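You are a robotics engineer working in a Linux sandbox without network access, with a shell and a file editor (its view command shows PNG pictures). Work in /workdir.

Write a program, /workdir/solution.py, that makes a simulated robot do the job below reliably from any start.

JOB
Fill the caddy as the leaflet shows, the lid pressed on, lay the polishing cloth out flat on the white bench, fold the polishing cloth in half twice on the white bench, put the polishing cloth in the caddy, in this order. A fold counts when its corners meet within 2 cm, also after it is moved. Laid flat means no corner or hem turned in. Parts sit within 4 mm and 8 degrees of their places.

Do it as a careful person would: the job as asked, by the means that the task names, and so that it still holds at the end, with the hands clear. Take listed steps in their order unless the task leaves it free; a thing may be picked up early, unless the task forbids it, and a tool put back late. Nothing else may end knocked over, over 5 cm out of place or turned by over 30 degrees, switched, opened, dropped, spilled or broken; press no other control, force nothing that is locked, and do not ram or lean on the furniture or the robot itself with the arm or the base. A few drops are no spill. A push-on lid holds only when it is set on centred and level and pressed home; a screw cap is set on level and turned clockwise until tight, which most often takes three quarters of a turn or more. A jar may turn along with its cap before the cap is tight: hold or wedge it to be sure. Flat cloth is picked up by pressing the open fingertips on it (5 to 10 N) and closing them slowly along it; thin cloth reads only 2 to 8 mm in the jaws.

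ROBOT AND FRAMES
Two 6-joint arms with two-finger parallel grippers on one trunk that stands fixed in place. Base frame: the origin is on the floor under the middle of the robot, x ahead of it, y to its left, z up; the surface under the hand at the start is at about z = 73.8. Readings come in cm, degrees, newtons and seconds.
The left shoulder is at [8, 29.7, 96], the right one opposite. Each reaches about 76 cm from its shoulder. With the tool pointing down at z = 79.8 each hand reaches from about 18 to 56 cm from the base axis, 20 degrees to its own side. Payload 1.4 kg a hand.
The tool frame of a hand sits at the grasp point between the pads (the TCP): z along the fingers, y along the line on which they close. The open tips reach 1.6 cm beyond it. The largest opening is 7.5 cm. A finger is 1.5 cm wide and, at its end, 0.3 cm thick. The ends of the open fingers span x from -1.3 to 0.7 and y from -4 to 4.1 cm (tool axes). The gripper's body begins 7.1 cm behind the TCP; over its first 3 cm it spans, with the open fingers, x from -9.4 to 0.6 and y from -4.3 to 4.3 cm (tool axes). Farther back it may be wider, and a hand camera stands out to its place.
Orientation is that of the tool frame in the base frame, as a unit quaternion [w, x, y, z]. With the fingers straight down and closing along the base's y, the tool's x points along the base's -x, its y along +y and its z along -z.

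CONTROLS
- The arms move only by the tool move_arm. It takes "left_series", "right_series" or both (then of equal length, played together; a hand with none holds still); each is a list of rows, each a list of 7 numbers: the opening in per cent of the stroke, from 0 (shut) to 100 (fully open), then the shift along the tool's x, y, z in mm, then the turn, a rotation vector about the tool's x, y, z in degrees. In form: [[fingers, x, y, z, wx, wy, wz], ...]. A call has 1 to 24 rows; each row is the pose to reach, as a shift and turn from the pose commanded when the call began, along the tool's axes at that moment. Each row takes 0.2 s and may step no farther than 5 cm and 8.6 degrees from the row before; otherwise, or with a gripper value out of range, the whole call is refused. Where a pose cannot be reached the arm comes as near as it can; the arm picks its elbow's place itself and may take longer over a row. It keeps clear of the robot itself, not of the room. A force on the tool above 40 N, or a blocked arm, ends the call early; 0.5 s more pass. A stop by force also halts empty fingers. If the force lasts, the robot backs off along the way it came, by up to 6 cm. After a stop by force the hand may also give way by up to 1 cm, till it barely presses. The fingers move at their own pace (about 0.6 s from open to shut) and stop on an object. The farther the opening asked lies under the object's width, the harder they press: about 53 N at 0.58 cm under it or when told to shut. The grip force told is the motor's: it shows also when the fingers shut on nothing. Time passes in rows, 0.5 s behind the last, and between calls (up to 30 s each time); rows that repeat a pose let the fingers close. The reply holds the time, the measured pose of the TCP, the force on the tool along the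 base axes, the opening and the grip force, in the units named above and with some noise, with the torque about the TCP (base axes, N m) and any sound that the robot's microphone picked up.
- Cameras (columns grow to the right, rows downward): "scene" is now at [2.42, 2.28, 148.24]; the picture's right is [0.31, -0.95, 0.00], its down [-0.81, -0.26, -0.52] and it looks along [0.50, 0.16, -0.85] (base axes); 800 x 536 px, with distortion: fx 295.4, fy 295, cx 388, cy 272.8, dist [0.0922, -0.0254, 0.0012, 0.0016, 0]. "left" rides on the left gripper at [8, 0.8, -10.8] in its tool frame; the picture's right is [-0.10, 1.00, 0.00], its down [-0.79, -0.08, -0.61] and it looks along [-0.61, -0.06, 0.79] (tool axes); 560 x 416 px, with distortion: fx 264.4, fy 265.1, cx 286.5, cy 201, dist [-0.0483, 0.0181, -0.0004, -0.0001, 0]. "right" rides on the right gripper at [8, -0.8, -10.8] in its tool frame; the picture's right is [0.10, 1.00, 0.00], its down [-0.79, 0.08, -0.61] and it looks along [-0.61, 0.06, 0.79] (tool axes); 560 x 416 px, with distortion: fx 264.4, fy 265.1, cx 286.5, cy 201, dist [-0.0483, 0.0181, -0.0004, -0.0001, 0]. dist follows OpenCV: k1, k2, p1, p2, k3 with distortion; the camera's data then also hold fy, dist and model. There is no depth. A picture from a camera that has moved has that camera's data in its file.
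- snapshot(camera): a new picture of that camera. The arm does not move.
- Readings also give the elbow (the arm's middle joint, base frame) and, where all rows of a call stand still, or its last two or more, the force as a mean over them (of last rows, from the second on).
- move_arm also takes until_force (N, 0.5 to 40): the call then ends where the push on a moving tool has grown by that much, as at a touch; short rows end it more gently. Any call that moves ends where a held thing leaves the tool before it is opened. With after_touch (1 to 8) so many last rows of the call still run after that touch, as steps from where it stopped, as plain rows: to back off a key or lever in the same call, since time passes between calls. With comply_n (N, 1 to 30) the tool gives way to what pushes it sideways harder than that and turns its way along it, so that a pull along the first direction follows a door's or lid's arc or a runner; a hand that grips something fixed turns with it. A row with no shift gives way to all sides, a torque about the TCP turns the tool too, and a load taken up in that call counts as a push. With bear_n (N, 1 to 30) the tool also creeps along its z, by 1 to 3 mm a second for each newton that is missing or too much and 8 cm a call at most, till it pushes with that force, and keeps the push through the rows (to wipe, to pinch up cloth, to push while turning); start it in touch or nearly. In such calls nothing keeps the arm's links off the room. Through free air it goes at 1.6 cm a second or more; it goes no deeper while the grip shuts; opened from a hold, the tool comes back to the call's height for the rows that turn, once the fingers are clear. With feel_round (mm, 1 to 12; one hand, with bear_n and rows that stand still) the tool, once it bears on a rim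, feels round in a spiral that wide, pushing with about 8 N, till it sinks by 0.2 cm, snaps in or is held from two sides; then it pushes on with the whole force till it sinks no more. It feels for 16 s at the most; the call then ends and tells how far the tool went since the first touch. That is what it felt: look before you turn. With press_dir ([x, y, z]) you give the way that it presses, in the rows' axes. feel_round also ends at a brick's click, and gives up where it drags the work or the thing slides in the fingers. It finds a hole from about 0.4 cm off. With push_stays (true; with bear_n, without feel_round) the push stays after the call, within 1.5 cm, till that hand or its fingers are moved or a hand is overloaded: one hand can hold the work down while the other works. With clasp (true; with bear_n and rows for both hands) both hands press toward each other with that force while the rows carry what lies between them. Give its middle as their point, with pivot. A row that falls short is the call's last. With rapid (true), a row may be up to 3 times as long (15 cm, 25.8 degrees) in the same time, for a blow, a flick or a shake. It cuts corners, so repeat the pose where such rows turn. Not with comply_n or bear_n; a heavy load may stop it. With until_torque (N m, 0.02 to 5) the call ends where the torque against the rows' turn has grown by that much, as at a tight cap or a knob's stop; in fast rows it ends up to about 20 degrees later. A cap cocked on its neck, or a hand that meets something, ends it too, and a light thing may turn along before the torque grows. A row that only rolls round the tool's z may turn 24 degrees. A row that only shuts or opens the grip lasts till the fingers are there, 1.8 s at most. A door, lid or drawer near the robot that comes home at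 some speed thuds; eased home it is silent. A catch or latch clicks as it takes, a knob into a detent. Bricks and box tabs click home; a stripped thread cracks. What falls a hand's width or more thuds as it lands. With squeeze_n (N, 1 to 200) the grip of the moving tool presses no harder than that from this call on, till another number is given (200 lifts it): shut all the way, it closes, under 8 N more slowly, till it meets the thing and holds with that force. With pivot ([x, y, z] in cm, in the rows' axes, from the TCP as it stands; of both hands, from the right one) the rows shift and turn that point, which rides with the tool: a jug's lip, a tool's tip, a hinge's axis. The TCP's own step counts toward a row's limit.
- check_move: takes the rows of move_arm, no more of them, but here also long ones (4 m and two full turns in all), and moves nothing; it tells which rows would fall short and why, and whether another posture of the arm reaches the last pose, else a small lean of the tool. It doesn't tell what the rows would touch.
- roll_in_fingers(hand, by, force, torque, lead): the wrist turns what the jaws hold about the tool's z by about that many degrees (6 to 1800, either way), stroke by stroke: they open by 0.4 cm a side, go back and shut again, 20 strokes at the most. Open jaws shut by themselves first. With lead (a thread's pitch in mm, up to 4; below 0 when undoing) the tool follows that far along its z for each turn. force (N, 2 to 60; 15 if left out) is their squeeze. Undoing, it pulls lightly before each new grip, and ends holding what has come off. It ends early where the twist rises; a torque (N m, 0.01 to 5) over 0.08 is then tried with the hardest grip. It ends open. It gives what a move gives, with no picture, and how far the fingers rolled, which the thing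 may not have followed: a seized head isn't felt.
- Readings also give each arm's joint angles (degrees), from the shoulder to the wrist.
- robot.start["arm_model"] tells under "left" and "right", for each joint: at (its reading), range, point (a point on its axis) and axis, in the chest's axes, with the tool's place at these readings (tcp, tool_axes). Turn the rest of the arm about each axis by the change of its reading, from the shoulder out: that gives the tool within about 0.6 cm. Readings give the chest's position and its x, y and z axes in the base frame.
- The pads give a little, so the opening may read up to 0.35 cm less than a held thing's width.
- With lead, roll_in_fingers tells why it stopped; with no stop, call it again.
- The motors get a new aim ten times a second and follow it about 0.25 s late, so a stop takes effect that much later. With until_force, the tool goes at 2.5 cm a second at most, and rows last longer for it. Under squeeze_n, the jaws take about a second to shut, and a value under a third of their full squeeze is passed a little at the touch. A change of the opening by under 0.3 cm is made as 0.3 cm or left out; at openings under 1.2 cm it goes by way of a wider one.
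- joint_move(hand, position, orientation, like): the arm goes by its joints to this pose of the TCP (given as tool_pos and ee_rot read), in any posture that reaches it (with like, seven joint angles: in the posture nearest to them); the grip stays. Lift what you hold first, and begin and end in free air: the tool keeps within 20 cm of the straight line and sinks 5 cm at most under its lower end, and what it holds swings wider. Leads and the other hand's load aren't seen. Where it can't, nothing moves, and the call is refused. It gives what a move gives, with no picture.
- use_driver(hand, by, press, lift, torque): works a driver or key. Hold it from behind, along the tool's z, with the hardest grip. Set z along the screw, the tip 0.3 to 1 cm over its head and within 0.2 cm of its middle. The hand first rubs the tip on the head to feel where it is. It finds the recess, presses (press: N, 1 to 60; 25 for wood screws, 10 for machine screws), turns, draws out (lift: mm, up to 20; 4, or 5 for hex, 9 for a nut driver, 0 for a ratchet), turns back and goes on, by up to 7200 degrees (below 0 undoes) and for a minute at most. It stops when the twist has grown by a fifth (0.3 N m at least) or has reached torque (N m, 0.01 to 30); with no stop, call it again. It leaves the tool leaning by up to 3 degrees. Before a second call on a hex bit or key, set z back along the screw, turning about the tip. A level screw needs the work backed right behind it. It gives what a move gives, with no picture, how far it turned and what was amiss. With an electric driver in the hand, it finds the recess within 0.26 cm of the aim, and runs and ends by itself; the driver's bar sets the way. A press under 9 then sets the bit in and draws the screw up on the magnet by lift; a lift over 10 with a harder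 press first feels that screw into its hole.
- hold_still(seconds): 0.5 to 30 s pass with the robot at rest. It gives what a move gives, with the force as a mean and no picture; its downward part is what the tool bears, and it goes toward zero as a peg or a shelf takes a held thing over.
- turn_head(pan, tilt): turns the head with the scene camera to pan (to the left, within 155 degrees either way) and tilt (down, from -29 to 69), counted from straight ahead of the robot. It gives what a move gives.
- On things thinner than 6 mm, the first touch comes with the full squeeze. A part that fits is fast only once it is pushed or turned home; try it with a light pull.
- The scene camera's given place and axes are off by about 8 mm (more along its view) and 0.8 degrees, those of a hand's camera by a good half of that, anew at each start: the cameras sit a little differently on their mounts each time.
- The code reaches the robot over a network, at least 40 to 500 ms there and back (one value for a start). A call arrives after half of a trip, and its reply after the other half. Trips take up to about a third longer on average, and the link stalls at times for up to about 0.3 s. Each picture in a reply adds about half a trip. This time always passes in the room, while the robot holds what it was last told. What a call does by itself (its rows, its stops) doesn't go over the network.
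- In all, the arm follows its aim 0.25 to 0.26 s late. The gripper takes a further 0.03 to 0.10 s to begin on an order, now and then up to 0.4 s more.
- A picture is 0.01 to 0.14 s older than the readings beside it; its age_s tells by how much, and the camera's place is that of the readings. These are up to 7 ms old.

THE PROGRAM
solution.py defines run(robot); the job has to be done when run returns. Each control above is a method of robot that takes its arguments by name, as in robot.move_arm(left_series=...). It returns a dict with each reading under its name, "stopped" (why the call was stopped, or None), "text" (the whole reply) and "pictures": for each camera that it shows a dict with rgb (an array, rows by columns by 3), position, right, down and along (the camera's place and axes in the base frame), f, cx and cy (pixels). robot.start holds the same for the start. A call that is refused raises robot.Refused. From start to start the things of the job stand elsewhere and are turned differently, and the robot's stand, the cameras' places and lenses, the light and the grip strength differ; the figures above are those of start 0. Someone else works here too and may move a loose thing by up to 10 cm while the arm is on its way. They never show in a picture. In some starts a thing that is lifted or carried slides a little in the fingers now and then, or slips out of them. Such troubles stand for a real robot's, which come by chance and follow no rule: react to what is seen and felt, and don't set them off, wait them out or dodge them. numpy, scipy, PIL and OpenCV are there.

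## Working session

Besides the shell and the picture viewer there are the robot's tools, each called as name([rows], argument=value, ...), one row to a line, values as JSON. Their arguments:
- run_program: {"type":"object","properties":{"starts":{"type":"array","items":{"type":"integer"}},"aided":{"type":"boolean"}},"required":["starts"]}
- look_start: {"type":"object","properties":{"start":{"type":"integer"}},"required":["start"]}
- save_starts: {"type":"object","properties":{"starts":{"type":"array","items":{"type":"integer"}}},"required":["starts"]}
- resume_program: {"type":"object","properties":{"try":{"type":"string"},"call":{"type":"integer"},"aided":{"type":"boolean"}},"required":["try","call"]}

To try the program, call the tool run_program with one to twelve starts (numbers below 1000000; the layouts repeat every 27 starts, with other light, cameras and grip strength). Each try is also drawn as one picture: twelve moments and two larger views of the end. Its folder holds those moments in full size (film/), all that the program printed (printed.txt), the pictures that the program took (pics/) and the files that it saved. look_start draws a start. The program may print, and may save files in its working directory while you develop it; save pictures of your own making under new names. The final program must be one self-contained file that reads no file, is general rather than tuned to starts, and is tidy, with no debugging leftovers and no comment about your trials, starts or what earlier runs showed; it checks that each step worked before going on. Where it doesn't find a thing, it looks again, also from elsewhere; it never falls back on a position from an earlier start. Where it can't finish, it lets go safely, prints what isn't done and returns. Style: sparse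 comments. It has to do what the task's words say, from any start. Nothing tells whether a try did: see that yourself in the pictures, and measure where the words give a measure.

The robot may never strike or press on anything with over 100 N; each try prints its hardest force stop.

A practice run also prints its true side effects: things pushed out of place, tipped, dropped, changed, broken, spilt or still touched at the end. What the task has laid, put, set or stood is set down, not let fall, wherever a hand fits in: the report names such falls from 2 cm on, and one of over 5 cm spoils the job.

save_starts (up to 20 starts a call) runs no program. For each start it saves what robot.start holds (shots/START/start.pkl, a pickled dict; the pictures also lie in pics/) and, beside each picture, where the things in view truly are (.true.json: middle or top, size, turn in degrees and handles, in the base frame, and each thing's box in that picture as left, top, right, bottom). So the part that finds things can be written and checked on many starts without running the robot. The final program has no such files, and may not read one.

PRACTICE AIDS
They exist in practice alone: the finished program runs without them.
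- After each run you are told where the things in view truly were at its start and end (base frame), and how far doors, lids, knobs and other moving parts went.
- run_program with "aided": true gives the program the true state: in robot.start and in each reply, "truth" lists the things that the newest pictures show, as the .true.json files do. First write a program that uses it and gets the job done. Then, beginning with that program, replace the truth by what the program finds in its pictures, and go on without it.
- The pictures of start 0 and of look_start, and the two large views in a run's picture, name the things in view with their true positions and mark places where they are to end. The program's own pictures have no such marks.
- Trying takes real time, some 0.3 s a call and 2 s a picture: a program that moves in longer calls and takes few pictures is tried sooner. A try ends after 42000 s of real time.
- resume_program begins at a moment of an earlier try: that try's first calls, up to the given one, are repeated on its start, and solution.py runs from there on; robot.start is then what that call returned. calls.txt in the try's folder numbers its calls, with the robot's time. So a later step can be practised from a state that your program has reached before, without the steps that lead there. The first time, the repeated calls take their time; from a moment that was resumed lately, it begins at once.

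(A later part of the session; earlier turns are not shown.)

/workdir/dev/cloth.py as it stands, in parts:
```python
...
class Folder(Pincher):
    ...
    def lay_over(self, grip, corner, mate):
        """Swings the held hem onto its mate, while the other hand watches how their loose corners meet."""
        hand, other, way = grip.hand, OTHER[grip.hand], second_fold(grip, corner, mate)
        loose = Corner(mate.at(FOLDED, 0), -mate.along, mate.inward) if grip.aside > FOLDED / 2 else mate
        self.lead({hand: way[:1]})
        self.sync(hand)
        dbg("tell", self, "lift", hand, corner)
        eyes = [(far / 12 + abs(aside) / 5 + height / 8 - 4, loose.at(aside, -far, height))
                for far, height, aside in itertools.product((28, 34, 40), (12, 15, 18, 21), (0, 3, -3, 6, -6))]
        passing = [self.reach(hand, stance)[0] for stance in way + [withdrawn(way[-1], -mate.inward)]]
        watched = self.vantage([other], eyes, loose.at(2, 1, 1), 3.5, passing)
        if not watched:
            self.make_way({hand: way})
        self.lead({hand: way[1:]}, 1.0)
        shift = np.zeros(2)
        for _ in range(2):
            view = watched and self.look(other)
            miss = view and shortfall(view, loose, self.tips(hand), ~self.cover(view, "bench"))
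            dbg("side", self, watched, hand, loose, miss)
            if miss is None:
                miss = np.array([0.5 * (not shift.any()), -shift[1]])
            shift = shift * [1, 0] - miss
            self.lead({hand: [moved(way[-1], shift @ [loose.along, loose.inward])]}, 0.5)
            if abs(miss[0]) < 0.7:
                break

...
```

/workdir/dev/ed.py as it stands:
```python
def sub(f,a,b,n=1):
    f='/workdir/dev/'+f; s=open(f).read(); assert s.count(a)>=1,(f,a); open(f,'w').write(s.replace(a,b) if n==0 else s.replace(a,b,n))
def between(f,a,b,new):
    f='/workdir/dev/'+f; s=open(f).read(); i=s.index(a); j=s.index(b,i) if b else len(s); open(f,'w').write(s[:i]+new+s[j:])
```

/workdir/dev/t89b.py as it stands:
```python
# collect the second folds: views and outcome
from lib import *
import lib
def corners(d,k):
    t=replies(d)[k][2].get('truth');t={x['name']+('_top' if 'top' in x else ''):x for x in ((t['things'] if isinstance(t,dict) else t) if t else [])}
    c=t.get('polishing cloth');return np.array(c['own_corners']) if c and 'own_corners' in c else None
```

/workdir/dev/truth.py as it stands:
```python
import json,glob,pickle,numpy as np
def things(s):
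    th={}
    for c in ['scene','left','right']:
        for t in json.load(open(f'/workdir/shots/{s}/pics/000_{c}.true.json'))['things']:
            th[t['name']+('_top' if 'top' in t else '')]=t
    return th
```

```bash
cd /workdir/dev; cat t96.py; python t96.py 135 136 | cut -c1-200
```

```text
from lib import *
import lib,re
from t89b import corners
np.set_printoptions(precision=1,suppress=True,linewidth=220,formatter={'float':lambda x:'%.1f'%x})
rows=[]
for n in sys.argv[1:]:
  for d in sorted(glob.glob(f'/workdir/runs/{n}_start*')):
    if not os.path.exists(d+'/replies.pkl'): continue
    kind=0;S={}
    for l in [' '.join(l.split()) for l in open(d+'/log.txt')]:
        w=l.split()
        if len(w)<4: continue
        if w[2]=='CLOTH':
            if kind==1 and w[3]=='1' and len(S)==2:
                P=corners(d,max(k for k in looks(d) if k<=int(w[0])))
                for h,o in (('left','right'),('right','left')):
                    i,j=S[h][0],S[o][0];m=(2*i-j)%4;al=unit((P[j]-P[i])*LEVEL);iw=left_of(al)*(-1 if left_of(al)[0]>0 else 1)
                    rows.append((S[h][1],S[h][2],S[h][3],S[h][4],np.array([al,iw,UP])@(P[i]-P[m]),h[0]+str(list(S).index(h)+1),'%s:%s'%(d[-3:],w[0]),z[i],z[m]))
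            z=(re.findall(r'open [\d.]+ \[(.*?)\]',l) or [''])[0].split();kind=0
        if w[2]=='FOLD': kind=1 if ' tow ' in l else 2;S={}
        if w[2]=='T' and w[4]=='under': u=l
        if w[2]=='sweep' and kind==1:
            m=re.search(r' (\d)\[(.*?)\]',u)
            if m: S[w[3]]=(int(m[1]),float(w[6]),w[4],w[5],np.array(m[2].split(),float))
    lib._R.clear()
for r in sorted(rows,key=by_score): print(*r)
0.0 18 0.26 [0.2 0.4 0.2] [0.8 0.1 2.4] r2 218:763 0.2 0.5
0.0 18 0.20 [-0.1 1.4 1.9] [-0.6 0.1 -0.2] r2 219:730 0.5 1.
0.0 18 0.22 [0.4 1.8 2.6] [0.4 -0.4 0.2] l2 222:384 1.7 1.6
0.0 18 0.19 [1.8 1.9 2.6] [1.5 -1.0 -0.4] l2 222:980 1.7 0.5
0.0 18 0.20 [0.6 1.1 0.0] [-1.4 -1.2 0.9] l2 223:487 0. 0.9
0.0 18 0.20 [1.1 2.4 0.0] [0.0 1.5 1.2] l2 223:1040 0. 1.2
0.0 18 0.24 [0.1 2.8 0.2] [0.8 0.5 2.0] l2 225:482 0.2 1.4
0.0 18 0.24 [0.3 2.8 0.1] [0.6 -1.8 1.1] l1 225:857 0.5 2.3
0.0 18 0.24 [-0.3 1.9 0.3] [-0.3 1.6 1.7] r2 227:577 0.1 1.8
0.0 22 0.22 [-0.9 1.5 0.1] [-0.2 0.4 0.7] r2 230:446 0.1 1.3
0.0 22 0.20 [1.5 2.1 3.2] [0.9 -0.4 1.1] l2 238:591 0.8 0.1
0.0 22 0.22 [0.6 0.7 0.1] [0.8 1.0 2.4] l2 239:722 0.1 1.5
0.0 22 0.26 [-0.0 0.7 0.1] [-0.1 -0.5 1.7] r1 239:722 0.1 0.1
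0.1 22 0.21 [-0.4 2.3 2.6] [0.0 -0.5 1.1] r2 229:1257 0.2 0.6
0.1 22 0.28 [1.2 2.5 2.6] [3.2 -1.3 0.3] l2 232:620 1.6 1.5
0.1 22 0.29 [0.8 1.9 0.4] [0.3 1.8 1.6] r2 233:387 -0. 0.8
0.1 22 0.19 [1.5 -0.6 0.2] [0.5 1.3 1.2] l2 235:859 0.2 1.9
0.4 18 0.18 [-0.0 1.8 2.3] [0.7 -2.0 0.1] r2 218:1173 1.5 0.1
0.4 10 0.22 [0.3 1.4 2.7] [0.3 0.2 0.9] r2 221:728 0.7 1.1
0.6 18 0.22 [-0.8 1.2 1.5] [0.0 0.0 0.2] r2 216:432 0.1 1.8
0.6 18 0.26 [2.1 2.5 2.7] [1.0 -0.3 0.3] r2 225:857 1.3 0.2
0.6 10 0.21 [1.2 1.2 1.7] [0.3 -0.9 0.9] l1 233:387 0.6 1.
0.7 22 0.20 [0.2 1.1 2.0] [0.9 -1.0 0.4] l1 217:786 1.3 1.2
0.8 18 0.20 [0.0 1.7 0.8] [0.1 -0.3 0.5] l1 236:959 1. 1.1
0.9 15 0.20 [-0.2 0.9 2.0] [0.1 -1.1 1.2] r1 223:487 0.1 0.1
0.9 22 0.24 [1.1 1.6 0.4] [1.1 -0.6 1.8] l1 227:577 0.1 0.1
1.0 10 0.20 [0.1 0.9 0.5] [0.5 -0.7 0.2] l1 217:407 0.2 0.1
1.0 15 0.19 [-0.4 0.7 0.7] [-0.9 0.5 -0.4] r1 221:406 0.1 2.1
1.0 15 0.19 [0.2 1.7 0.3] [-0.3 0.5 1.0] r1 225:482 0.1 0.1
1.0 15 0.19 [-1.0 0.5 2.2] [-0.2 -0.1 0.4] r1 235:859 0.6 1.1
1.0 18 0.22 [-0.5 1.6 0.2] [-0.1 -0.3 1.3] l1 236:366 0.2 0.2
1.1 15 0.19 [0.2 0.7 0.1] [-0.4 1.4 0.0] r1 222:384 0.1 2.1
1.1 15 0.20 [0.2 1.6 1.4] [-0.6 0.9 1.4] r1 224:493 0.1 0.4
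1.1 15 0.20 [0.7 1.2 0.9] [0.7 -1.2 -0.5] l1 230:446 0.1 2.2
1.1 15 0.19 [-1.0 0.8 0.6] [-0.3 -0.2 0.3] r1 237:406 0.1 0.1
1.2 15 0.20 [0.3 1.2 1.9] [0.8 -0.9 -0.6] l1 219:730 0.2 0.7
1.2 15 0.20 [0.0 1.5 1.1] [0.1 -0.4 0.3] l2 224:493 0. 0.
1.2 15 0.20 [0.1 0.4 0.5] [0.1 -0.5 0.2] l2 224:870 0.4 0.6
1.2 15 0.21 [0.5 2.1 2.4] [0.1 -0.2 0.1] r1 224:870 1.4 0.
1.2 15 0.20 [-0.1 1.7 1.2] [-0.7 1.1 0.1] r1 231:360 0.4 0.3
1.2 15 0.20 [-0.5 0.7 0.5] [-0.2 -0.6 0.3] r1 232:620 0.1 1.5
1.2 15 0.20 [-0.8 0.6 1.0] [-0.7 0.3 -0.1] r1 238:591 0.1 1.
1.2 15 0.19 [-0.1 1.0 0.6] [0.1 0.1 0.5] r1 239:1041 0.1 1.
1.3 15 0.20 [-1.2 0.6 0.5] [-0.6 0.6 0.8] r2 217:786 0.1 1.8
1.3 15 0.20 [0.2 0.9 1.1] [0.7 -0.4 1.0] l1 217:1082 0.7 0.2
1.3 15 0.19 [-0.7 2.2 0.1] [0.1 -0.4 1.3] l1 229:1257 0.1 0.1
1.4 15 0.20 [-1.0 0.7 0.8] [-0.8 0.8 0.5] r2 217:1082 0.1 0.1
1.4 15 0.18 [0.9 0.6 1.4] [-0.4 -0.5 0.6] l1 218:462 0.1 0.1
1.4 15 0.19 [0.3 1.0 0.8] [0.8 -0.1 1.0] l2 221:406 0.1 0.3
1.4 15 0.20 [-0.3 0.6 0.6] [-0.2 0.1 0.8] r1 223:1040 0. 0.
1.4 15 0.19 [-0.1 2.3 1.3] [0.3 -0.5 -0.3] l1 229:801 1. 1.2
1.4 15 0.20 [1.3 1.9 0.1] [1.9 0.4 1.8] l1 232:1273 0.1 0.3
1.5 10 0.19 [0.6 -0.1 1.6] [0.4 -0.0 0.2] l1 216:432 0.1 1.6
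1.5 15 0.19 [0.2 -0.5 0.7] [0.8 -0.4 0.1] l2 216:861 0.7 0.6
1.5 15 0.20 [-0.6 0.5 1.3] [-0.0 -0.2 0.2] r2 217:407 0.3 2.1
1.5 15 0.19 [0.1 0.3 0.1] [0.1 0.6 1.5] r1 222:980 0.1 0.2
1.5 15 0.20 [-0.0 1.6 1.4] [0.2 -0.4 0.3] r2 229:420 1.2 1.4
1.5 15 0.20 [-1.0 1.5 0.3] [-0.9 -0.0 1.1] r2 229:801 0.1 0.3
1.5 15 0.20 [0.3 1.7 1.1] [-0.1 -0.6 1.6] l2 231:360 0.1 0.8
1.5 15 0.19 [0.2 2.1 1.7] [-0.9 -0.1 1.3] l2 239:1041 0.1 1.
1.6 15 0.19 [0.0 0.5 1.6] [-2.1 -0.9 1.0] l1 221:728 0.3 2.3
1.6 15 0.22 [0.3 1.3 1.6] [0.0 0.2 0.2] r2 236:366 0.4 1.1
1.6 15 0.20 [1.6 2.1 0.4] [1.0 2.0 1.0] r1 236:1289 0.1 1.8
1.6 15 0.20 [0.0 0.4 0.1] [-0.5 -0.4 0.5] l2 237:406 0.1 1.5
1.8 15 0.19 [-0.5 0.2 1.6] [-0.2 -0.4 1.3] r1 216:861 0.3 0.1
1.8 15 0.22 [-0.1 0.8 1.0] [-0.2 0.1 0.7] l1 218:1173 0.6 0.4
1.8 15 0.20 [0.7 1.8 2.5] [1.3 -0.4 -0.1] l1 232:982 1.2 1.5
1.8 15 0.20 [-1.3 0.4 0.7] [-1.1 -0.1 -0.1] r2 232:982 0.1 1.7
1.8 15 0.20 [-1.0 0.4 0.4] [-0.7 -0.4 1.1] r2 232:1273 0.1 0.1
1.8 15 0.20 [-0.5 1.7 0.4] [0.6 -0.4 1.8] l2 236:1289 0.1 0.2
1.9 15 0.20 [0.5 1.6 1.2] [0.1 -0.1 0.9] r2 236:959 0.1 0.1
2.0 15 0.18 [-0.2 0.3 1.9] [0.0 -1.8 0.0] r2 218:462 0.4 0.5
2.0 15 0.18 [0.3 1.1 2.2] [-0.7 -1.1 0.1] l1 218:763 0.4 0.9
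2.1 15 0.21 [0.5 1.4 1.8] [1.2 -2.3 0.0] l1 229:420 0.5 0.1
```

```bash
cd /workdir/dev; grep -n "def dbg_apart" -A12 cdbg.py; for s in 229 230 231 232 233 235 236 237 238 239; do echo == $s; ./lg 136 $s 0 9999 | grep -E " (CHECK|STAG|stagger) " | cut -c1-130; done
```

```text
73:def dbg_apart(rig, c, seen):
74-    near, w = seen or (np.nan, np.nan)
75-    P = _corners(rig); A = np.array([c.along, c.inward, UP])
76-    _D.replies[-1][2]['apart'] = dict(c=(c.point, c.along, c.inward), P=P, w=w, level=rig.world.level); _D.notes.append('v%.1f' % w)
77-    say('V', _D.view.hand, 'eye', _fmt(A @ (_D.view.T[:3, 3] - c.point)), 'near %.1f w %.1f' % (near, w), *(['true %.1f' % np.ptp(P @ c.inward), _meet(P)] if P is not None else []), 'C', _fmt([*c.point, heading(c.along), c.spin]))
78-def dbg_lag(rig, lag, f): say('  lag', lag, f)
== 229
== 230
== 231
== 232
== 233
== 235
== 236
== 237
== 238
== 239
```

```bash
cd /workdir/dev; sed -n 276,485p cloth.py
```

```text
                    out = across * SIDE[hand] * (len(hands) - 1)
                    corners[hand] = Corner(hem + out * half[1], -out, way)
                    azimuth, tilt = self.stance[hand][3:5]
                    azimuth += wrap(heading(way) + 90 - azimuth, 180)
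                    ways[hand] = [stance_at(corners[hand].at(grip.aside, x, drop + z), azimuth, tilt) for x, z in ((-drag, 2), (4, -2.7))]
                    ways[hand] += ending(corners[hand], azimuth)
                strain, ways = self.choose(ways, 24 if grip.bank else 80, pinching=False)
                best = min(best, (cost + strain, ways, corners), key=by_score)
        if np.isinf(best[0]):
            raise Slip("there is no way to lay the cloth")
        dbg("lay", self, *best[:2])
        return best[1:]

    def settle(self, ways):
        """Goes to the start of the ways and lets the hanging cloth swing out."""
        self.carry({hand: way[:1] for hand, way in ways.items()}, 1.2, free=True)
        self.read(self.robot.hold_still(seconds=2.5))

    def onto(self, corner, grip, azimuth, course):
        """The way on which a held hem comes down onto a corner, with the fingers pointing ever more toward the cloth."""
        azimuth += wrap(heading(corner.inward) + 90 - azimuth, 180)
        bank = grip.bank * np.sign(left_of(toward(azimuth)) @ corner.inward)
        return [stance_at(corner.at(grip.aside, grip.short + back, grip.low + z), azimuth, bank=bank * share) for back, z, share in course]

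    def lay(self, hands, turns, grip):
        def ending(corner, azimuth):
            return self.onto(Corner(corner.at(0, length), corner.along, -corner.inward), grip, azimuth, ((6, 3.5, 0.7), (0, 0, 1)))

        length = HANG[len(hands)] - 7
        width = self.span() + 2 * grip.aside if len(hands) == 2 else 12.0
        ways, corners = self.plan_trail(turns, range(-6, 9, 3), (length / 2, width / 2), grip, ending)
        self.settle(ways)
        self.carry({hand: way[1:] for hand, way in ways.items()})
        self.let_go(hands, corners[hands[0]].inward)
        return {hand: way[-1, :3] for hand, way in ways.items()}

    def spread(self, outline, luck):
        """Lifts the cloth by one or two tips and lays it down again, more open and with its other side up."""
        hold, ways = self.best_hold(outline, luck)
        by_hem = isinstance(hold.get("left"), Corner)
        squares = {hand: 0.6 if by_hem else tip.square for hand, tip in hold.items()}
        self.released = [(tip.point, 0.0) for tip in hold.values()]
        if by_hem:
            self.take_hem(ways, hold)
        for hand in [] if by_hem else sorted(hold, key=lambda hand: -squares[hand]):
            self.take_tip(hand, ways[hand][0], hold[hand])
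        self.carry({hand: way[1:3] for hand, way in ways.items()})
        if len(hold) == 2:
            self.stretch()
        hands = [hand for hand in hold if self.has_cloth(hand)]
        if not hands:
            raise Slip("the cloth has slipped")
        self.park([hand for hand in hold if hand not in hands])
        if len(hands) == 2 and outline.area > 0.45 * CLOTH_SIDE ** 2:
            a, b = hold["left"].point, hold["right"].point
            behind = (outline.points.mean(0) - a) @ left_of(a - b) > 0
            ends = self.lay(hands, [180 * behind], HEM if by_hem else TIP)
        else:
            ends = self.lay(hands, range(0, 360, 180 if len(hands) == 2 else 30), TIP)
        self.released = [(ends[hand], squares[hand]) for hand in hands]

    def skim(self, hand, stance, outward):
        """Opens the jaws on the cloth: one finger pins it, while the other skims outward over it."""
        self.touch(hand, stance, 6)
        self.play({hand: [(self.pushing(hand, self.reach(hand, moved(self.stance[hand], outward * 0.6 * gap))[0], -UP * 6), gap)
                          for gap in np.linspace(self.grip[hand], STROKE, 12)[1:]]})
        self.stance[hand] = moved(stance, outward * 0.6 * STROKE)
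        self.carry({hand: [moved(self.stance[hand], UP * 4), drawn_back(stance)]})

    def smooth(self, corner, lack):
        """Looks closely at a corner and strokes it open if need be."""
        start = stance_at(self.grounded(corner.point + corner.diagonal * 5), heading(corner.diagonal) + 90)
        cost, ways = min((self.choose({hand: [start]}, 28, flip=0.5) for hand in HANDS), key=by_score)
        dbg("lay", self, cost, ways)
        if not ways:
            return
        (hand, (start,)), = ways.items()
        start[5] = -3 * np.sign(left_of(toward(start[3])) @ corner.diagonal)
        outward = np.sign(start[5]) * left_of(toward(start[3]))
        self.make_way(ways)
        self.hover(hand, start, 0.5)
        for run, aside in ((min(2.4 * lack + 2, 8.5), 0), (5, 0.5), (4.5, -0.5)) if lack > TURNED_IN else ((4.5, 0),):
            outline = self.close_look(hand, corner.point)
            found = outline.corner(corner) or corner
            dbg("corner", self, outline, corner, found); dbg("lack", self, float(outline.lack(found)))
            if not 0.7 < outline.lack(found) < lack + 2:
                break
            start[:3] = self.grounded(found.at(0.7 + aside, 0.7 - aside) - outward * (run - 1))
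            self.skim(hand, start, outward)
            self.jaws(hand, 0.5)

    def shove(self, ways):
        """Presses the open fingers on the cloth and slides it along."""
        self.make_way(ways)
        rows, pushes = {}, {}
        for hand, way in ways.items():
            self.hover(hand, way[0], STROKE)
        for hand, way in ways.items():
            self.touch(hand, way[0], 4)
            rise, run = UP * (self.tips(hand)[2] - way[0, 2]), way[-1, :3] - way[0, :3]
            rows[hand] = [(self.reach(hand, moved(stance, rise))[0], STROKE) for stance in np.linspace(way[0], way[-1], 36)]
            pushes[hand], self.stance[hand] = 3 * run / max(norm(run), 3) - 4 * UP, way[-1]
        self.follow(rows, False, pushes)
        dbg("shoved", self, [self.tips(hand) - way[-1, :3] for hand, way in ways.items()])
        self.carry({hand: [drawn_back(way[-1])] for hand, way in ways.items()})

    def slide(self, start, goal, spots):
        """Slides the cloth to another pose, with the hands on a spot and its mirror image. Gives whether they could."""
        trials = [{hand: np.linspace(*[stance_at(self.grounded(apply(T, [x, y * SIDE[hand], 0])), heading(T[:3, 0])) for T in (start, goal)], 3)
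                   for hand in HANDS} for x, y in spots]
        cost, ways = min((self.choose(trial, 80, flip=2) for trial in trials), key=by_score)
        dbg("lay", self, cost, ways); dbg("align", self, float(heading(start[:3, 0]) - heading(goal[:3, 0])), start[:2, 3] - goal[:2, 3])
        if ways:
            self.shove(ways)
        return bool(ways)

    def slide_to_site(self, outline):
        """Draws the spread cloth onto the site by its leading side, if it is easier to fold there. Gives its outline."""
        hems, site = outline.hems(), self.site
        if self.plan_first(hems)[0] < self.plan_first(square_hems(site, CLOTH_SIDE))[0] + 2.5:
            return outline
        turn = wrap(heading(hems[0][0].along) - heading(site[:3, 0]), 90)
        start = pose(rot_z(turn) @ site[:3, :3], outline.quad().mean(0))
        lead = np.clip(4 * (inv(start) @ site)[0, 3], -9, 9)
        return self.see_cloth() if self.slide(start, site, [(lead, 9.5), (0.85 * lead, 8)]) else outline

    def slide_strip(self, outline, cost):
        """Slides the once folded cloth to where the second fold has most leeway. Gives whether it did."""
        def rate(T):
            return self.crowding(apply(T, rim)) + self.plan_second(hems_of(apply(T, quad)), T[:3, 0], self.onward)[0]

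        start = pose(rot_z(heading(-outline.hem(self.sides[0])[0].inward)), outline.quad().mean(0))
        quad, rim = apply(inv(start), outline.quad()), apply(inv(start), outline.points[::8])
        moves = list(itertools.product((-3, 0, 3, 6), range(-9, 10, 3), (-12, 0, 12)))
        goals = [start @ pose(rot_z(turn), [x, y, 0]) for x, y, turn in moves]
        costs = np.minimum([rate(goal) for goal in goals], 30)
        best = np.argmin(costs + ndimage.uniform_filter(costs.reshape(4, 7, 3)).ravel() + norm(np.divide(moves, (5, 5, 12))))
        return costs[best] < min(cost, 30) - 4 and self.slide(start, goals[best], [(0, 9)])

    def tidy(self, outline):
        outline = self.slide_to_site(outline)
        blunt = [corner for corner, _ in outline.hems() if outline.lack(corner) > 0.45]
        for corner in blunt:
            self.smooth(corner, outline.lack(corner))
        return self.see_cloth() if blunt else outline

    # Planning the folds

    def grips_on(self, grip, corner, onward=lambda grip: []):
        """The tilts at which a hand can sweep a hem and go on, as (cost, grip, the arm's balls on the way)."""
        for cost, tilt in zip(grip.dislike, (0, 12, 24)):
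            grip = grip._replace(tilt=tilt)
            course = grip.course(corner)
            strain, balls = self.strain(grip.hand, course + onward(grip), len(course))
            if balls:
                yield cost + strain + max(0, 40 * self.wedging(grip, corner) - tilt) / 5, grip, balls

    def plan_pin(self, hand, point, corner, balls):
        """How a hand holds the cloth down while the other sweeps a hem. Gives (cost, stance)."""
        cost, ways = self.choose({hand: [stance_at(point + UP * 0.2, heading(-corner.inward), 24)]}, 80, flip=2, passing=balls[:6])
        return cost, ways and ways[hand][0]

    def plan_hem(self, holds, onward):
        """How the hands take a hem by its corners, one after the other. Gives (cost, the holds with their grips, the pin)."""
        def options(grip, hand, corner, *more):
            return [(cost, (grip, corner, *more), balls)
                    for cost, grip, balls in self.grips_on(grip._replace(hand=hand), corner, lambda grip: onward(grip, corner, *more))]

        def pins(hand, corner, *_):
            for tilt in (12, 24, 36):
                stance = SINGLE._replace(hand=hand, tilt=tilt).stance(corner, 2, 6, 0, 0)
                cost, balls = self.strain(hand, [stance], 1)
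                if balls:
                    yield cost + tilt / 100, stance, balls[0]

        best = (np.inf,)
        for first, second in (holds, holds[::-1]):
            firsts = options(SINGLE, *first)
            seconds = firsts and options(RAISED, *second)
            pinned = seconds and list(pins(*second))
            for a, b, pin in itertools.product(firsts, seconds, pinned):
                cost = a[0] + b[0] + pin[0] + 3 * (first[0] in self.fumbled)
                if cost < best[0]:
                    cost += self.clash(min(map(apart, a[2][:6] + a[2][6:7] * 6 + a[2][6:], [pin[2]] * 6 + b[2])))
                    best = min(best, (cost, [a[1], b[1]], pin[1]), key=by_score)
        return best

    def plan_first(self, hems):
        """Gives (cost, each hand's grip with its corner and that one's mate, the pin, how far to tow, the second fold's way)."""
        best = (np.inf,)
        for pairs, tow in itertools.product(facing(hems), (16, 12, 8, 3)):
            holds = [(hand, corner, mate.shifted(mate.inward * (tow - 1))) for hand, (corner, mate) in zip(HANDS, pairs)]
            strip = np.array([holds[0][2].at(0, FOLDED), holds[1][2].at(0, FOLDED), holds[1][2].point, holds[0][2].point])
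            cost = self.crowding(np.linspace(strip, np.roll(strip, 1, 0), 8).reshape(-1, 3))
            strain, *plan = self.plan_hem(holds, lambda *hold: first_fold(*hold, tow)) if cost + 1 < best[0] else [np.inf]
            if cost + strain + 0.5 < best[0]:
                later, *second = self.plan_second(hems_of(strip), pairs[0][0].inward)
                onward = second[1].inward if second else pairs[0][0].along
                best = min(best, (cost + strain + min(later, 30), *plan, tow, onward), key=by_score)
        return best

    def plan_second(self, hems, side, onward=UP):
        """Gives (cost, grip, corner, its mate, the other hand's stance)."""
        best = (np.inf,)
        for (corner, mate), hand in itertools.product(sum(facing(hems), []), HANDS):
            if abs(corner.along @ side) < 0.7:
                continue
            grip = DOUBLE._replace(hand=hand, aside=FOLDED - 3.6 if corner.along @ side > 0 else DOUBLE.aside)
            for cost, grip, balls in self.grips_on(grip, corner, lambda grip: second_fold(grip, corner, mate)):
                cost += 12 * (corner.inward @ onward < -0.5)
```

```bash
cd /workdir/dev; for s in 229 230 231 232 233 235 236 237 238 239; do echo == $s; ./lg 136 $s 0 9999 | grep -E "^[0-9]+ [0-9]+s V " | sed 's/ C \[.*//; s/eye//' | cut -c1-130; done
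```

```text
== 229
470 968s V right  [-11.3 -0.5 17.3] near 1.9 w 2.5 true 3.1 MEET [0.6 1.9] all 3.3 xy 3.1
472 971s V right  [-10.8 -0.4 17.1] near 1.3 w 1.3 true 0.8 MEET [0.6 1.9] all 3.3 xy 3.1
852 1798s V right  [-11.5 0.3 17.2] near 2.6 w 1.8 true 0.3 MEET [0.9 0.4] all 1.6 xy 1.3
854 1802s V right  [-10.4 -0.4 16.9] near 1.8 w 3.0 true 1.3 MEET [0.9 0.4] all 1.6 xy 1.3
1306 2855s V right  [-11.1 -0.3 17.2] near 2.0 w 1.1 true 0.9 MEET [0.8 2.5] all 3.2 xy 2.1
1308 2859s V right  [-10.5 -0.6 17.1] near 1.3 w 2.3 true 2.1 MEET [0.8 2.5] all 3.2 xy 2.1
== 230
498 964s V right  [-10.9 -0.4 17.4] near 0.6 w 0.7 true 0.7 MEET [0.5 0.4] all 1.2 xy 1.2
500 968s V right  [-11.2 -0.5 16.9] near 0.4 w 0.9 true 1.0 MEET [0.5 0.4] all 1.2 xy 1.2
538 1063s V right  [-11.2 -1.0 16.8] near 1.1 w 0.7 true 0.6 MEET [0.4 0.2] all 1.3 xy 1.3
540 1067s V right  [-11.1 -0.7 16.9] near 0.5 w 1.2 true 1.2 MEET [0.4 0.2] all 1.3 xy 1.3
== 231
410 746s V right  [-11.1 -0.3 17.2] near 0.5 w 0.6 true 1.9 MEET [1.2 0.9] all 2.1 xy 2.1
412 748s V right  [-11.0 -0.7 16.8] near 0.7 w 0.5 true 1.0 MEET [1.2 0.9] all 2.1 xy 2.1
449 831s V right  [-10.9 -0.6 16.8] near 0.5 w 0.5 true 1.9 MEET [1.1 1.2] all 2.0 xy 2.0
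451 835s V right  [-11.1 -0.4 20.9] near 0.5 w 0.3 true 1.6 MEET [1.1 1.2] all 2.0 xy 2.0
== 232
701 1604s V right  [-11.2 0.0 21.0] near 0.6 w 2.9 true 0.9 MEET [0.6 1.1] all 1.9 xy 1.4
703 1609s V right  [-11.1 -0.6 16.9] near 2.5 w 1.5 true 1.4 MEET [0.6 1.1] all 1.9 xy 1.4
1033 2444s V right  [-5.9 -0.6 17.4] near 1.5 w 4.0 true 1.7 MEET [1.3 0.4] all 2.4 xy 2.3
1035 2449s V right  [-11.0 -0.6 16.8] near -0.2 w 1.7 true 1.5 MEET [1.3 0.4] all 2.4 xy 2.3
== 233
435 856s V right  [-11.1 -0.9 17.2] near 0.6 w 1.2 true 1.2 MEET [0.6 1.1] all 1.6 xy 1.2
437 860s V right  [-11.3 -0.6 17.1] near 0.8 w 0.1 true 0.3 MEET [0.6 1.1] all 1.6 xy 1.2
475 943s V right  [-11.2 -0.3 16.8] near 0.9 w 1.5 true 1.4 MEET [0.9 0.5] all 1.6 xy 1.4
478 952s V right  [-11.0 -0.5 17.1] near 0.5 w 0.7 true 0.7 MEET [0.9 0.5] all 1.6 xy 1.4
== 235
925 1721s V right  [-11.0 -0.6 21.0] near 0.5 w 0.1 true 0.6 MEET [0.2 0.6] all 1.1 xy 0.7
927 1724s V right  [-11.2 -0.4 16.9] near -0.2 w 0.5 true 0.6 MEET [0.2 0.6] all 1.1 xy 0.7
967 1807s V right  [-11.0 -0.3 17.0] near 1.5 w 0.4 true 0.5 MEET [0.4 1. ] all 1.6 xy 1.4
969 1808s V right  [-11.0 -0.6 16.9] near 0.3 w 1.3 true 1.3 MEET [0.4 1. ] all 1.6 xy 1.4
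== 236
415 738s V right  [-11.0 -0.2 17.2] near 0.9 w 0.2 true 0.2 MEET [1.1 0.6] all 1.2 xy 1.1
417 741s V right  [-11.0 -0.5 16.9] near 0.3 w 1.0 true 1.1 MEET [1.1 0.6] all 1.2 xy 1.1
454 826s V right  [-11.1 -0.3 16.7] near 1.4 w 0.9 true 1.1 MEET [1.2 0.6] all 1.9 xy 1.8
456 829s V right  [-11.0 -0.6 17.0] near -0.2 w 1.6 true 1.4 MEET [1.2 0.6] all 1.9 xy 1.8
1010 1970s V right  [-11.2 -0.4 17.2] near 0.8 w 0.1 true 1.6 MEET [0.3 1.2] all 1.7 xy 1.6
1012 1974s V right  [-10.7 -0.4 17.2] near -0.2 w 1.1 true 1.0 MEET [0.3 1.2] all 1.7 xy 1.6
1340 2686s V right  [-11.2 -0.7 17.3] near 1.8 w 1.6 true 2.3 MEET [2.3 2.1] all 2.4 xy 2.3
1342 2689s V right  [-11.0 -0.7 17.0] near 1.8 w 1.7 true 1.8 MEET [2.3 2.1] all 2.4 xy 2.3
== 237
454 947s V right  [-11.5 -0.1 16.9] near 1.1 w 0.4 true 0.5 MEET [1.1 0.5] all 1.2 xy 1.1
456 951s V right  [-11.1 -0.1 17.1] near 0.4 w 0.9 true 1.1 MEET [1.1 0.5] all 1.2 xy 1.1
495 1040s V right  [-6.0 -0.5 17.2] near 1.2 w 0.2 true 0.2 MEET [0.7 1.3] all 1.5 xy 1.4
497 1043s V right  [8.1 0.0 16.5] near -0.2 w 1.5 true 1.4 MEET [0.7 1.3] all 1.5 xy 1.4
== 238
641 1040s V right  [-6.1 -0.0 17.2] near 0.7 w 1.2 true 1.1 MEET [0.7 0.8] all 1.4 xy 1.2
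643 1044s V right  [-10.7 -0.7 16.8] near 0.5 w 0.6 true 0.8 MEET [0.7 0.8] all 1.4 xy 1.2
695 1156s V right  [-10.7 -0.4 16.4] near 0.4 w 0.8 true 2.1 MEET [6.8 2. ] all 7.5 xy 7.5
698 1165s V right  [-11.1 -0.4 20.8] near -0.2 w 0.2 true 7.3 MEET [6.8 2. ] all 7.5 xy 7.5
== 239
771 1613s V right  [-11.0 -0.9 17.0] near -0.2 w 2.4 true 2.4 MEET [0.9 1. ] all 2.4 xy 2.4
773 1617s V right  [-11.0 -0.4 16.7] near 1.8 w 0.1 true 0.5 MEET [0.9 1. ] all 2.4 xy 2.4
1091 2316s V right  [-11.0 -0.2 17.3] near 1.5 w 1.1 true 0.7 MEET [0.8 1.8] all 2.1 xy 2.1
1093 2320s V right  [-11.1 -0.6 17.0] near 1.4 w 3.7 true 2.0 MEET [0.8 1.8] all 2.1 xy 2.1
```

```bash
cd /workdir/dev; for s in 229 232 236 239; do echo == $s; ./lg 136 $s 0 9999 zzzz 200 | grep -E " (CLOTH|SLIP) " | awk '{printf "%s ", $2; if ($3=="SLIP") printf "SLIP\n"; else {for(i=4;i<=6;i++) printf "%s ", $i; printf "| "}}'; echo; done
```

```text
== 229
240s 0 area 0.23 | 327s 0 area 0.32 | 464s 0 area 0.56 | 565s 0 area 0.78 | 656s 0 area 0.97 | 705s 0 area 0.97 | 741s 0 area 0.99 | 844s 1 area 0.50 | 927s 2 area 0.27 | 962s 2 area 0.28 | 971s SLIP
976s 0 area 0.28 | 1096s 0 area 0.39 | 1188s 0 area 0.40 | 1276s 0 area 0.52 | 1413s 0 area 0.42 | 1515s 0 area 0.97 | 1563s 0 area 0.96 | 1575s 0 area 0.96 | 1676s 1 area 0.49 | 1760s 2 area 0.26 | 1793s 2 area 0.26 | 1802s SLIP
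1806s 0 area 0.26 | 1911s 0 area 0.26 | 2005s 0 area 0.29 | 2112s 0 area 0.23 | 2225s 0 area 0.32 | 2323s 0 area 0.43 | 2433s 0 area 0.71 | 2524s 0 area 0.95 | 2574s 0 area 0.93 | 2586s 0 area 0.93 | 2729s 1 area 0.48 | 2813s 2 area 0.24 | 2850s 2 area 0.24 | 2859s SLIP
2864s 0 area 0.24 | 
== 232
221s SLIP
290s 0 area 0.19 | 394s 0 area 0.44 | 483s 0 area 0.45 | 604s 0 area 0.67 | 711s SLIP
731s 0 area 0.65 | 809s 0 area 0.58 | 930s 0 area 0.86 | 1095s 0 area 0.98 | 1151s 0 area 0.98 | 1195s 0 area 0.99 | 1361s 1 area 0.49 | 1419s 1 area 0.50 | 1545s 2 area 0.27 | 1598s 2 area 0.27 | 1609s SLIP
1614s 0 area 0.27 | 1728s 0 area 0.26 | 1852s 0 area 0.50 | 1989s 0 area 0.56 | 2106s 0 area 0.96 | 2155s 0 area 0.96 | 2275s 1 area 0.51 | 2366s 2 area 0.27 | 2423s 2 area 0.27 | 2449s SLIP
2454s 0 area 0.27 | 2552s 0 area 0.31 | 2680s 0 area 0.36 | 2779s 0 area 0.46 | 2875s 0 area 0.95 | 2908s 0 area 0.95 | 3024s 1 area 0.49 | 3118s 2 area 0.25 | 
== 236
217s 0 area 0.20 | 334s 0 area 0.62 | 415s 0 area 0.97 | 456s 0 area 0.97 | 624s 1 area 0.50 | 702s 2 area 0.25 | 733s 2 area 0.25 | 821s 2 area 0.30 | 829s SLIP
834s 0 area 0.31 | 897s 0 area 0.25 | 978s 0 area 0.25 | 1059s 0 area 0.34 | 1151s 0 area 0.52 | 1240s 0 area 0.72 | 1322s 0 area 0.70 | 1396s SLIP
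1401s 0 area 0.68 | 1479s 0 area 0.79 | 1574s 0 area 0.95 | 1677s 0 area 0.97 | 1691s 0 area 0.97 | 1854s 1 area 0.50 | 1934s 2 area 0.27 | 1965s 2 area 0.28 | 2078s 2 area 0.36 | 2078s SLIP
2078s 0 area 0.37 | 2146s 0 area 0.38 | 2232s 0 area 0.48 | 2333s 0 area 0.94 | 2435s 0 area 0.94 | 2473s 0 area 0.98 | 2568s 1 area 0.49 | 2648s 2 area 0.25 | 2681s 2 area 0.26 | 2689s SLIP
2693s 0 area 0.26 | 2778s 0 area 0.26 | 
== 239
236s 0 area 0.21 | 271s SLIP
277s 0 area 0.21 | 350s 0 area 0.30 | 447s 0 area 0.40 | 535s 0 area 0.50 | 618s 0 area 0.85 | 712s 0 area 0.96 | 724s 0 area 0.96 | 884s SLIP
903s 0 area 0.96 | 916s 0 area 0.96 | 1096s SLIP
1116s 0 area 0.95 | 1227s 0 area 0.99 | 1271s 0 area 0.99 | 1291s 0 area 0.99 | 1487s 1 area 0.49 | 1568s 2 area 0.25 | 1607s 2 area 0.26 | 1617s SLIP
1621s 0 area 0.26 | 1701s 0 area 0.39 | 1789s 0 area 0.63 | 1900s 0 area 0.67 | 1989s 0 area 0.98 | 2036s 0 area 0.97 | 2077s 0 area 0.97 | 2186s 1 area 0.52 | 2271s 2 area 0.27 | 2310s 2 area 0.26 | 2320s SLIP
2324s 0 area 0.26 | 2433s 0 area 0.31 | 2549s 0 area 0.47 | 2631s 0 area 0.83 | 2727s 0 area 0.94 | 2817s 0 area 0.95 | 2924s 0 area 0.82 | 
```

```bash
cd /workdir/dev; grep -n "def dbg_side" -A12 cdbg.py | head -16; for s in 229 230 231 232 233 235 236 237 238 239; do echo == $s; ./lg 136 $s 0 9999 zzz 200| grep -E "^[0-9]+ [0-9]+s (W|S|SIDE|WATCH) " | cut -c1-170; done
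```

```text
65:def dbg_side(rig, ok, hand, c, extra):
66-    if not ok: return
67-    v, fingers = _D.view, 3
68-    x, y = v.project(c.at(1, 1, 2 * bool(fingers))).astype(int); cv2.imwrite('w%03d.jpg' % _D.calls, cv2.resize(cv2.getRectSubPix(v.rgb, (190, 130), (float(x), float(y)))[..., ::-1], None, fx=2, fy=2, interpolation=cv2.INTER_CUBIC))
69-    P = _corners(rig); A = np.array([c.along, c.inward, UP]); o = rig.grounded(c.point)
70-    _D.replies[-1][2]['side'] = dict(c=(c.point, c.along, c.inward), hand=hand, fingers=fingers, P=P, tips=rig.tips(hand), level=rig.world.level)
71-    say('  miss', 'None' if extra is None else _fmt(extra))
72-    if P is not None: say('W', int(fingers), 'eye', _fmt(A @ (v.T[:3, 3] - o)), 'tip', _fmt(A @ (rig.tips(hand) - o)), *['%d' % k + _fmt(A @ (p - o)) for k, p in enumerate(P) if norm(p - o) < 10])
73-def dbg_apart(rig, c, seen):
74-    near, w = seen or (np.nan, np.nan)
75-    P = _corners(rig); A = np.array([c.along, c.inward, UP])
76-    _D.replies[-1][2]['apart'] = dict(c=(c.point, c.along, c.inward), P=P, w=w, level=rig.world.level); _D.notes.append('v%.1f' % w)
77-    say('V', _D.view.hand, 'eye', _fmt(A @ (_D.view.T[:3, 3] - c.point)), 'near %.1f w %.1f' % (near, w), *(['true %.1f' % np.ptp(P @ c.inward), _meet(P)] if P is not None else []), 'C', _fmt([*c.point, heading(c.along), c.spin]))
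== 229
447 908s W 3 eye [0.2 -33.9 17.5] tip [3.9 2.2 2.8] 0[1.1 0.1 0.1] 1[1.3 3.6 3.7] 2[-1.4 1.3 2.7] 3[0.6 0.2 0.2]
829 1742s W 3 eye [0.1 -40.1 11.6] tip [4.0 2.3 2.8] 0[0.1 0.2 1.2] 1[0.3 1.0 0.2] 2[0.3 1.3 4.6] 3[0.2 1.3 4.3]
1284 2794s W 3 eye [-0.2 -34.0 14.5] tip [4.1 2.4 2.7] 0[0.3 -0.6 0.2] 1[-0.2 -0.3 1.2] 2[-0.5 0.8 2.3] 3[1.3 2.8 4.3]
== 230
474 899s W 3 eye [-0.1 -34.0 12.0] tip [4.0 2.4 2.7] 0[0.9 1.2 3.9] 1[-0.1 0.3 1.0] 2[-0.2 0.5 0.6] 3[2.0 0.9 5.0]
476 901s W 3 eye [-0.1 -34.0 12.0] tip [3.2 3.2 2.0] 0[0.3 2.1 3.1] 1[-0.2 0.2 0.5] 2[-0.3 0.5 0.3] 3[1.4 1.7 4.1]
== 231
386 691s W 3 eye [0.1 -40.1 11.8] tip [3.9 2.4 2.7] 0[0.6 1.0 4.0] 1[0.4 0.7 0.5] 2[-0.6 1.0 0.2] 3[1.4 1.3 4.0]
388 693s W 3 eye [0.1 -40.1 11.8] tip [3.0 2.5 2.3] 0[-0.3 1.2 3.4] 1[0.4 0.8 0.6] 2[-0.5 1.0 0.3] 3[0.5 1.5 3.5]
== 232
678 1525s W 3 eye [0.2 -40.2 11.6] tip [4.0 2.3 2.6] 0[0.3 1.1 0.5] 1[1.0 1.8 3.1] 2[0.9 1.5 3.8] 3[0.8 1.4 0.2]
1009 2346s W 3 eye [0.1 -40.3 14.9] tip [3.9 2.5 2.7] 0[0.3 -0.5 0.2] 1[0.0 2.8 3.4] 2[0.3 1.1 4.5] 3[-0.1 0.5 0.5]
1302 3099s W 3 eye [0.3 -39.9 11.7] tip [4.0 2.2 2.8] 0[1.9 1.1 4.6] 1[2.1 1.8 2.9] 2[0.8 -0.5 1.0] 3[1.3 0.1 0.1]
== 233
414 800s W 3 eye [-0.1 -34.2 12.1] tip [4.2 2.6 2.0] 0[0.9 2.0 2.9] 1[1.6 2.3 3.2] 2[0.4 -0.0 0.5] 3[0.8 0.4 1.9]
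== 235
903 1665s W 3 eye [-0.2 -33.9 12.0] tip [4.0 2.5 2.7] 0[0.8 0.1 0.2] 1[1.0 1.5 3.2] 2[1.1 1.2 3.5] 3[0.7 0.1 0.6]
== 236
393 686s W 3 eye [-0.2 -40.0 12.6] tip [4.0 2.3 2.3] 0[0.2 1.7 3.6] 1[0.2 1.3 3.9] 2[-0.4 0.4 1.0] 3[-0.6 0.4 0.8]
986 1916s W 3 eye [-0.1 -39.8 11.9] tip [4.1 2.1 2.6] 0[-0.2 0.7 1.0] 1[0.6 0.8 4.0] 2[0.2 1.5 3.6] 3[-0.2 0.6 0.1]
988 1918s W 3 eye [-0.1 -39.8 11.9] tip [3.3 2.3 2.1] 0[-0.2 0.7 1.0] 1[0.1 1.1 3.4] 2[-0.3 1.8 2.9] 3[-0.2 0.6 0.1]
1316 2629s W 3 eye [0.1 -34.1 11.9] tip [4.1 2.3 2.6] 0[1.3 1.4 4.4] 1[1.0 2.0 3.4] 2[-0.8 0.2 0.5] 3[0.9 1.7 1.4]
1318 2631s W 3 eye [0.1 -34.1 11.9] tip [2.1 2.9 2.6] 0[-0.6 2.0 4.4] 1[-1.0 2.7 3.3] 2[-0.9 0.2 0.5] 3[0.8 1.7 1.4]
== 237
433 874s W 3 eye [-0.1 -39.9 12.0] tip [3.9 2.4 2.8] 0[0.8 0.9 4.2] 1[1.2 1.4 3.8] 2[0.6 0.1 0.1] 3[0.5 0.3 0.5]
== 238
618 983s W 3 eye [-0.1 -33.9 12.1] tip [4.0 2.4 2.4] 0[1.8 1.8 3.5] 1[1.4 1.7 3.1] 2[0.3 -0.6 0.3] 3[-0.1 0.1 0.4]
620 985s W 3 eye [-0.1 -33.9 12.1] tip [2.5 2.3 2.7] 0[0.4 1.7 3.9] 1[-0.1 1.7 3.5] 2[0.3 -0.6 0.4] 3[-0.1 0.1 0.5]
== 239
748 1550s W 3 eye [-0.2 -34.3 12.5] tip [4.1 2.3 2.8] 0[-0.5 0.7 3.8] 1[0.1 -0.1 1.0] 2[1.1 0.2 0.1] 3[1.8 1.1 4.5]
1069 2253s W 3 eye [4.0 -33.9 11.9] tip [4.0 2.3 2.2] 0[0.9 1.1 4.2] 1[0.5 0.2 1.6] 2[0.5 -0.1 0.9] 3[1.1 1.6 2.1]
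```

```bash
cd /workdir/dev; python - <<'E'
from ed import *
sub('cloth.py','''        for _ in range(2):
            view = watched''','''        for gain in (1, 0.6):
            view = watched''')
sub('cloth.py','shift = shift * [1, 0] - miss\n','shift = shift * [1, 0] - miss * [gain, 1]\n')
E
cat lib.py; cat t89b.py; ./lg 136 229 395 421 zzz 170 | grep -v "obs \|follow\|route"
```

```text
import sys,time,os; sys.path.insert(0,'/workdir/dev')
from util import *
from truth import things
MODS=[m for m in ('kin','view','shapes','body','world','find','rig','parts','outline','hands','cloth','job') if os.path.exists(f'/workdir/dev/{m}.py')]
def dbg(*a,**k): pass
for m in MODS: exec(compile(open(f'/workdir/dev/{m}.py').read(),f'/workdir/dev/{m}.py','exec'))
NAMES={'tin':'beeswax tin','lid':'tin lid','brush':'round wax brush','flask':'small oil flask','cork':'cork block','stand':'brush stand','caddy':'caddy'}
def joints(st,h):
    a=st[h+'_joint angles'];s=SIDE[h]
    return np.array([-s*a[0],a[1],a[3],a[4],s*(a[5]-90),-s*a[6]])
def mask_robot(v,st):
    B=inv(v.T);m=v.hull(apply(B,SHELF.corners+SHELF_AT),3)
    for h in HANDS:
        q=joints(st,h)
        for a,b,r in limbs(h,q): m|=v.hull(apply(B,np.vstack([a+BALL*(r+.7),b+BALL*(r+.7)])),3)
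        for P in gripper_parts(7.5): m|=v.hull(apply(B@fk(h,q),P),5)
    v.clear=~m
def draw(v,shape,T,im,c=(255,0,255)):
    _,px,_=edge_pixels(v,shape,T)
    for p in np.round(px).astype(int): im[p[1],p[0]]=c
def run_dir(n,s): return f'/workdir/runs/{int(n):03d}_start{s}'
_R={}
def replies(d):
    if d not in _R: _R[d]=pickle.load(open(d+'/replies.pkl','rb'))
    return _R[d]
def looks(d): return [k for k,r in enumerate(replies(d)) if r[0]=='snapshot']
def get_view(d,n):
    name,k,r=replies(d)[n];cam=k['camera'];p=dict(r['pictures'][cam])
    F=[f for f in sorted(glob.glob(d+'/pics/*.png'),key=lambda f:int(os.path.basename(f).split('_')[0])) if not os.path.basename(f).startswith('000')]
    L=looks(d);p['rgb']=cv2.imread(F[L.index(n)-len(L)])[:,:,::-1].copy()
    v=View(p);v.hand=None if cam=='scene' else cam;i=v.info=r.get('view');v.n=n
    if i:
        v.T=i['T'];v.white=i['white'];v.clear=np.unpackbits(i['clear'])[:v.height*v.width].reshape(v.height,v.width)>0
    t=r.get('truth');v.truth={x['name']+('_top' if 'top' in x else ''):x for x in ((t['things'] if isinstance(t,dict) else t) if t else [])}
    return v
# collect the second folds: views and outcome
from lib import *
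import lib
def corners(d,k):
    t=replies(d)[k][2].get('truth');t={x['name']+('_top' if 'top' in x else ''):x for x in ((t['things'] if isinstance(t,dict) else t) if t else [])}
    c=t.get('polishing cloth');return np.array(c['own_corners']) if c and 'own_corners' in c else None
395 798s touch right [-0.06 -0.28 0.13]
396 803s lag 0.06 -2.30
398 804s T r under 7.00 tip [2.6 4.9 2.6] b -36 l 0 3[-0.0 1.6 1.4] 
401 810s sweep right 15 0.20 1.50
404 818s corner [-0.7 1.1] seen-true [-0. 1.1 0.1]
405 818s corner [1.1 1.1] seen-true [ 0.1 0. -1. ]
407 821s corner [-0.1 -0.1] seen-true [-0.1 1. 0.1]
408 821s corner [0. 0.1] seen-true [ 0.1 0.1 -1. ]
410 824s corner [-0.1 -0. ] seen-true [-0.2 1. 0.1]
411 824s corner [-0. 0.2] seen-true [ 0.1 0.3 -1. ]
414 828s T l down 0.21 tip [3.9 1.1 2.2] b -3 l 0 1[0.2 -1.0 0.2] 2[2.1 -0.1 5.0] 
417 833s T l off 6.31 tip [4.1 -0.7 8.7] b 0 l 0 1[0.2 -1.0 0.1] 2[1.6 -3.2 0.1] MEET [0.5 2.6] all 29.3 xy 29.3
420 844s CLOTH 1 area 0.50 flaw 0.49 [ 0. -0.5 0.6 0.5] 0.70 0.40 open 0.51 [0.1 0.1 0.1 0.4] MEET [0.5 2.6] all 29.3 xy 29.3
420 844s STAGE s420
420 844s FOLD 2.21 l t24 a11 at [33 33] in -87 pin t35
```

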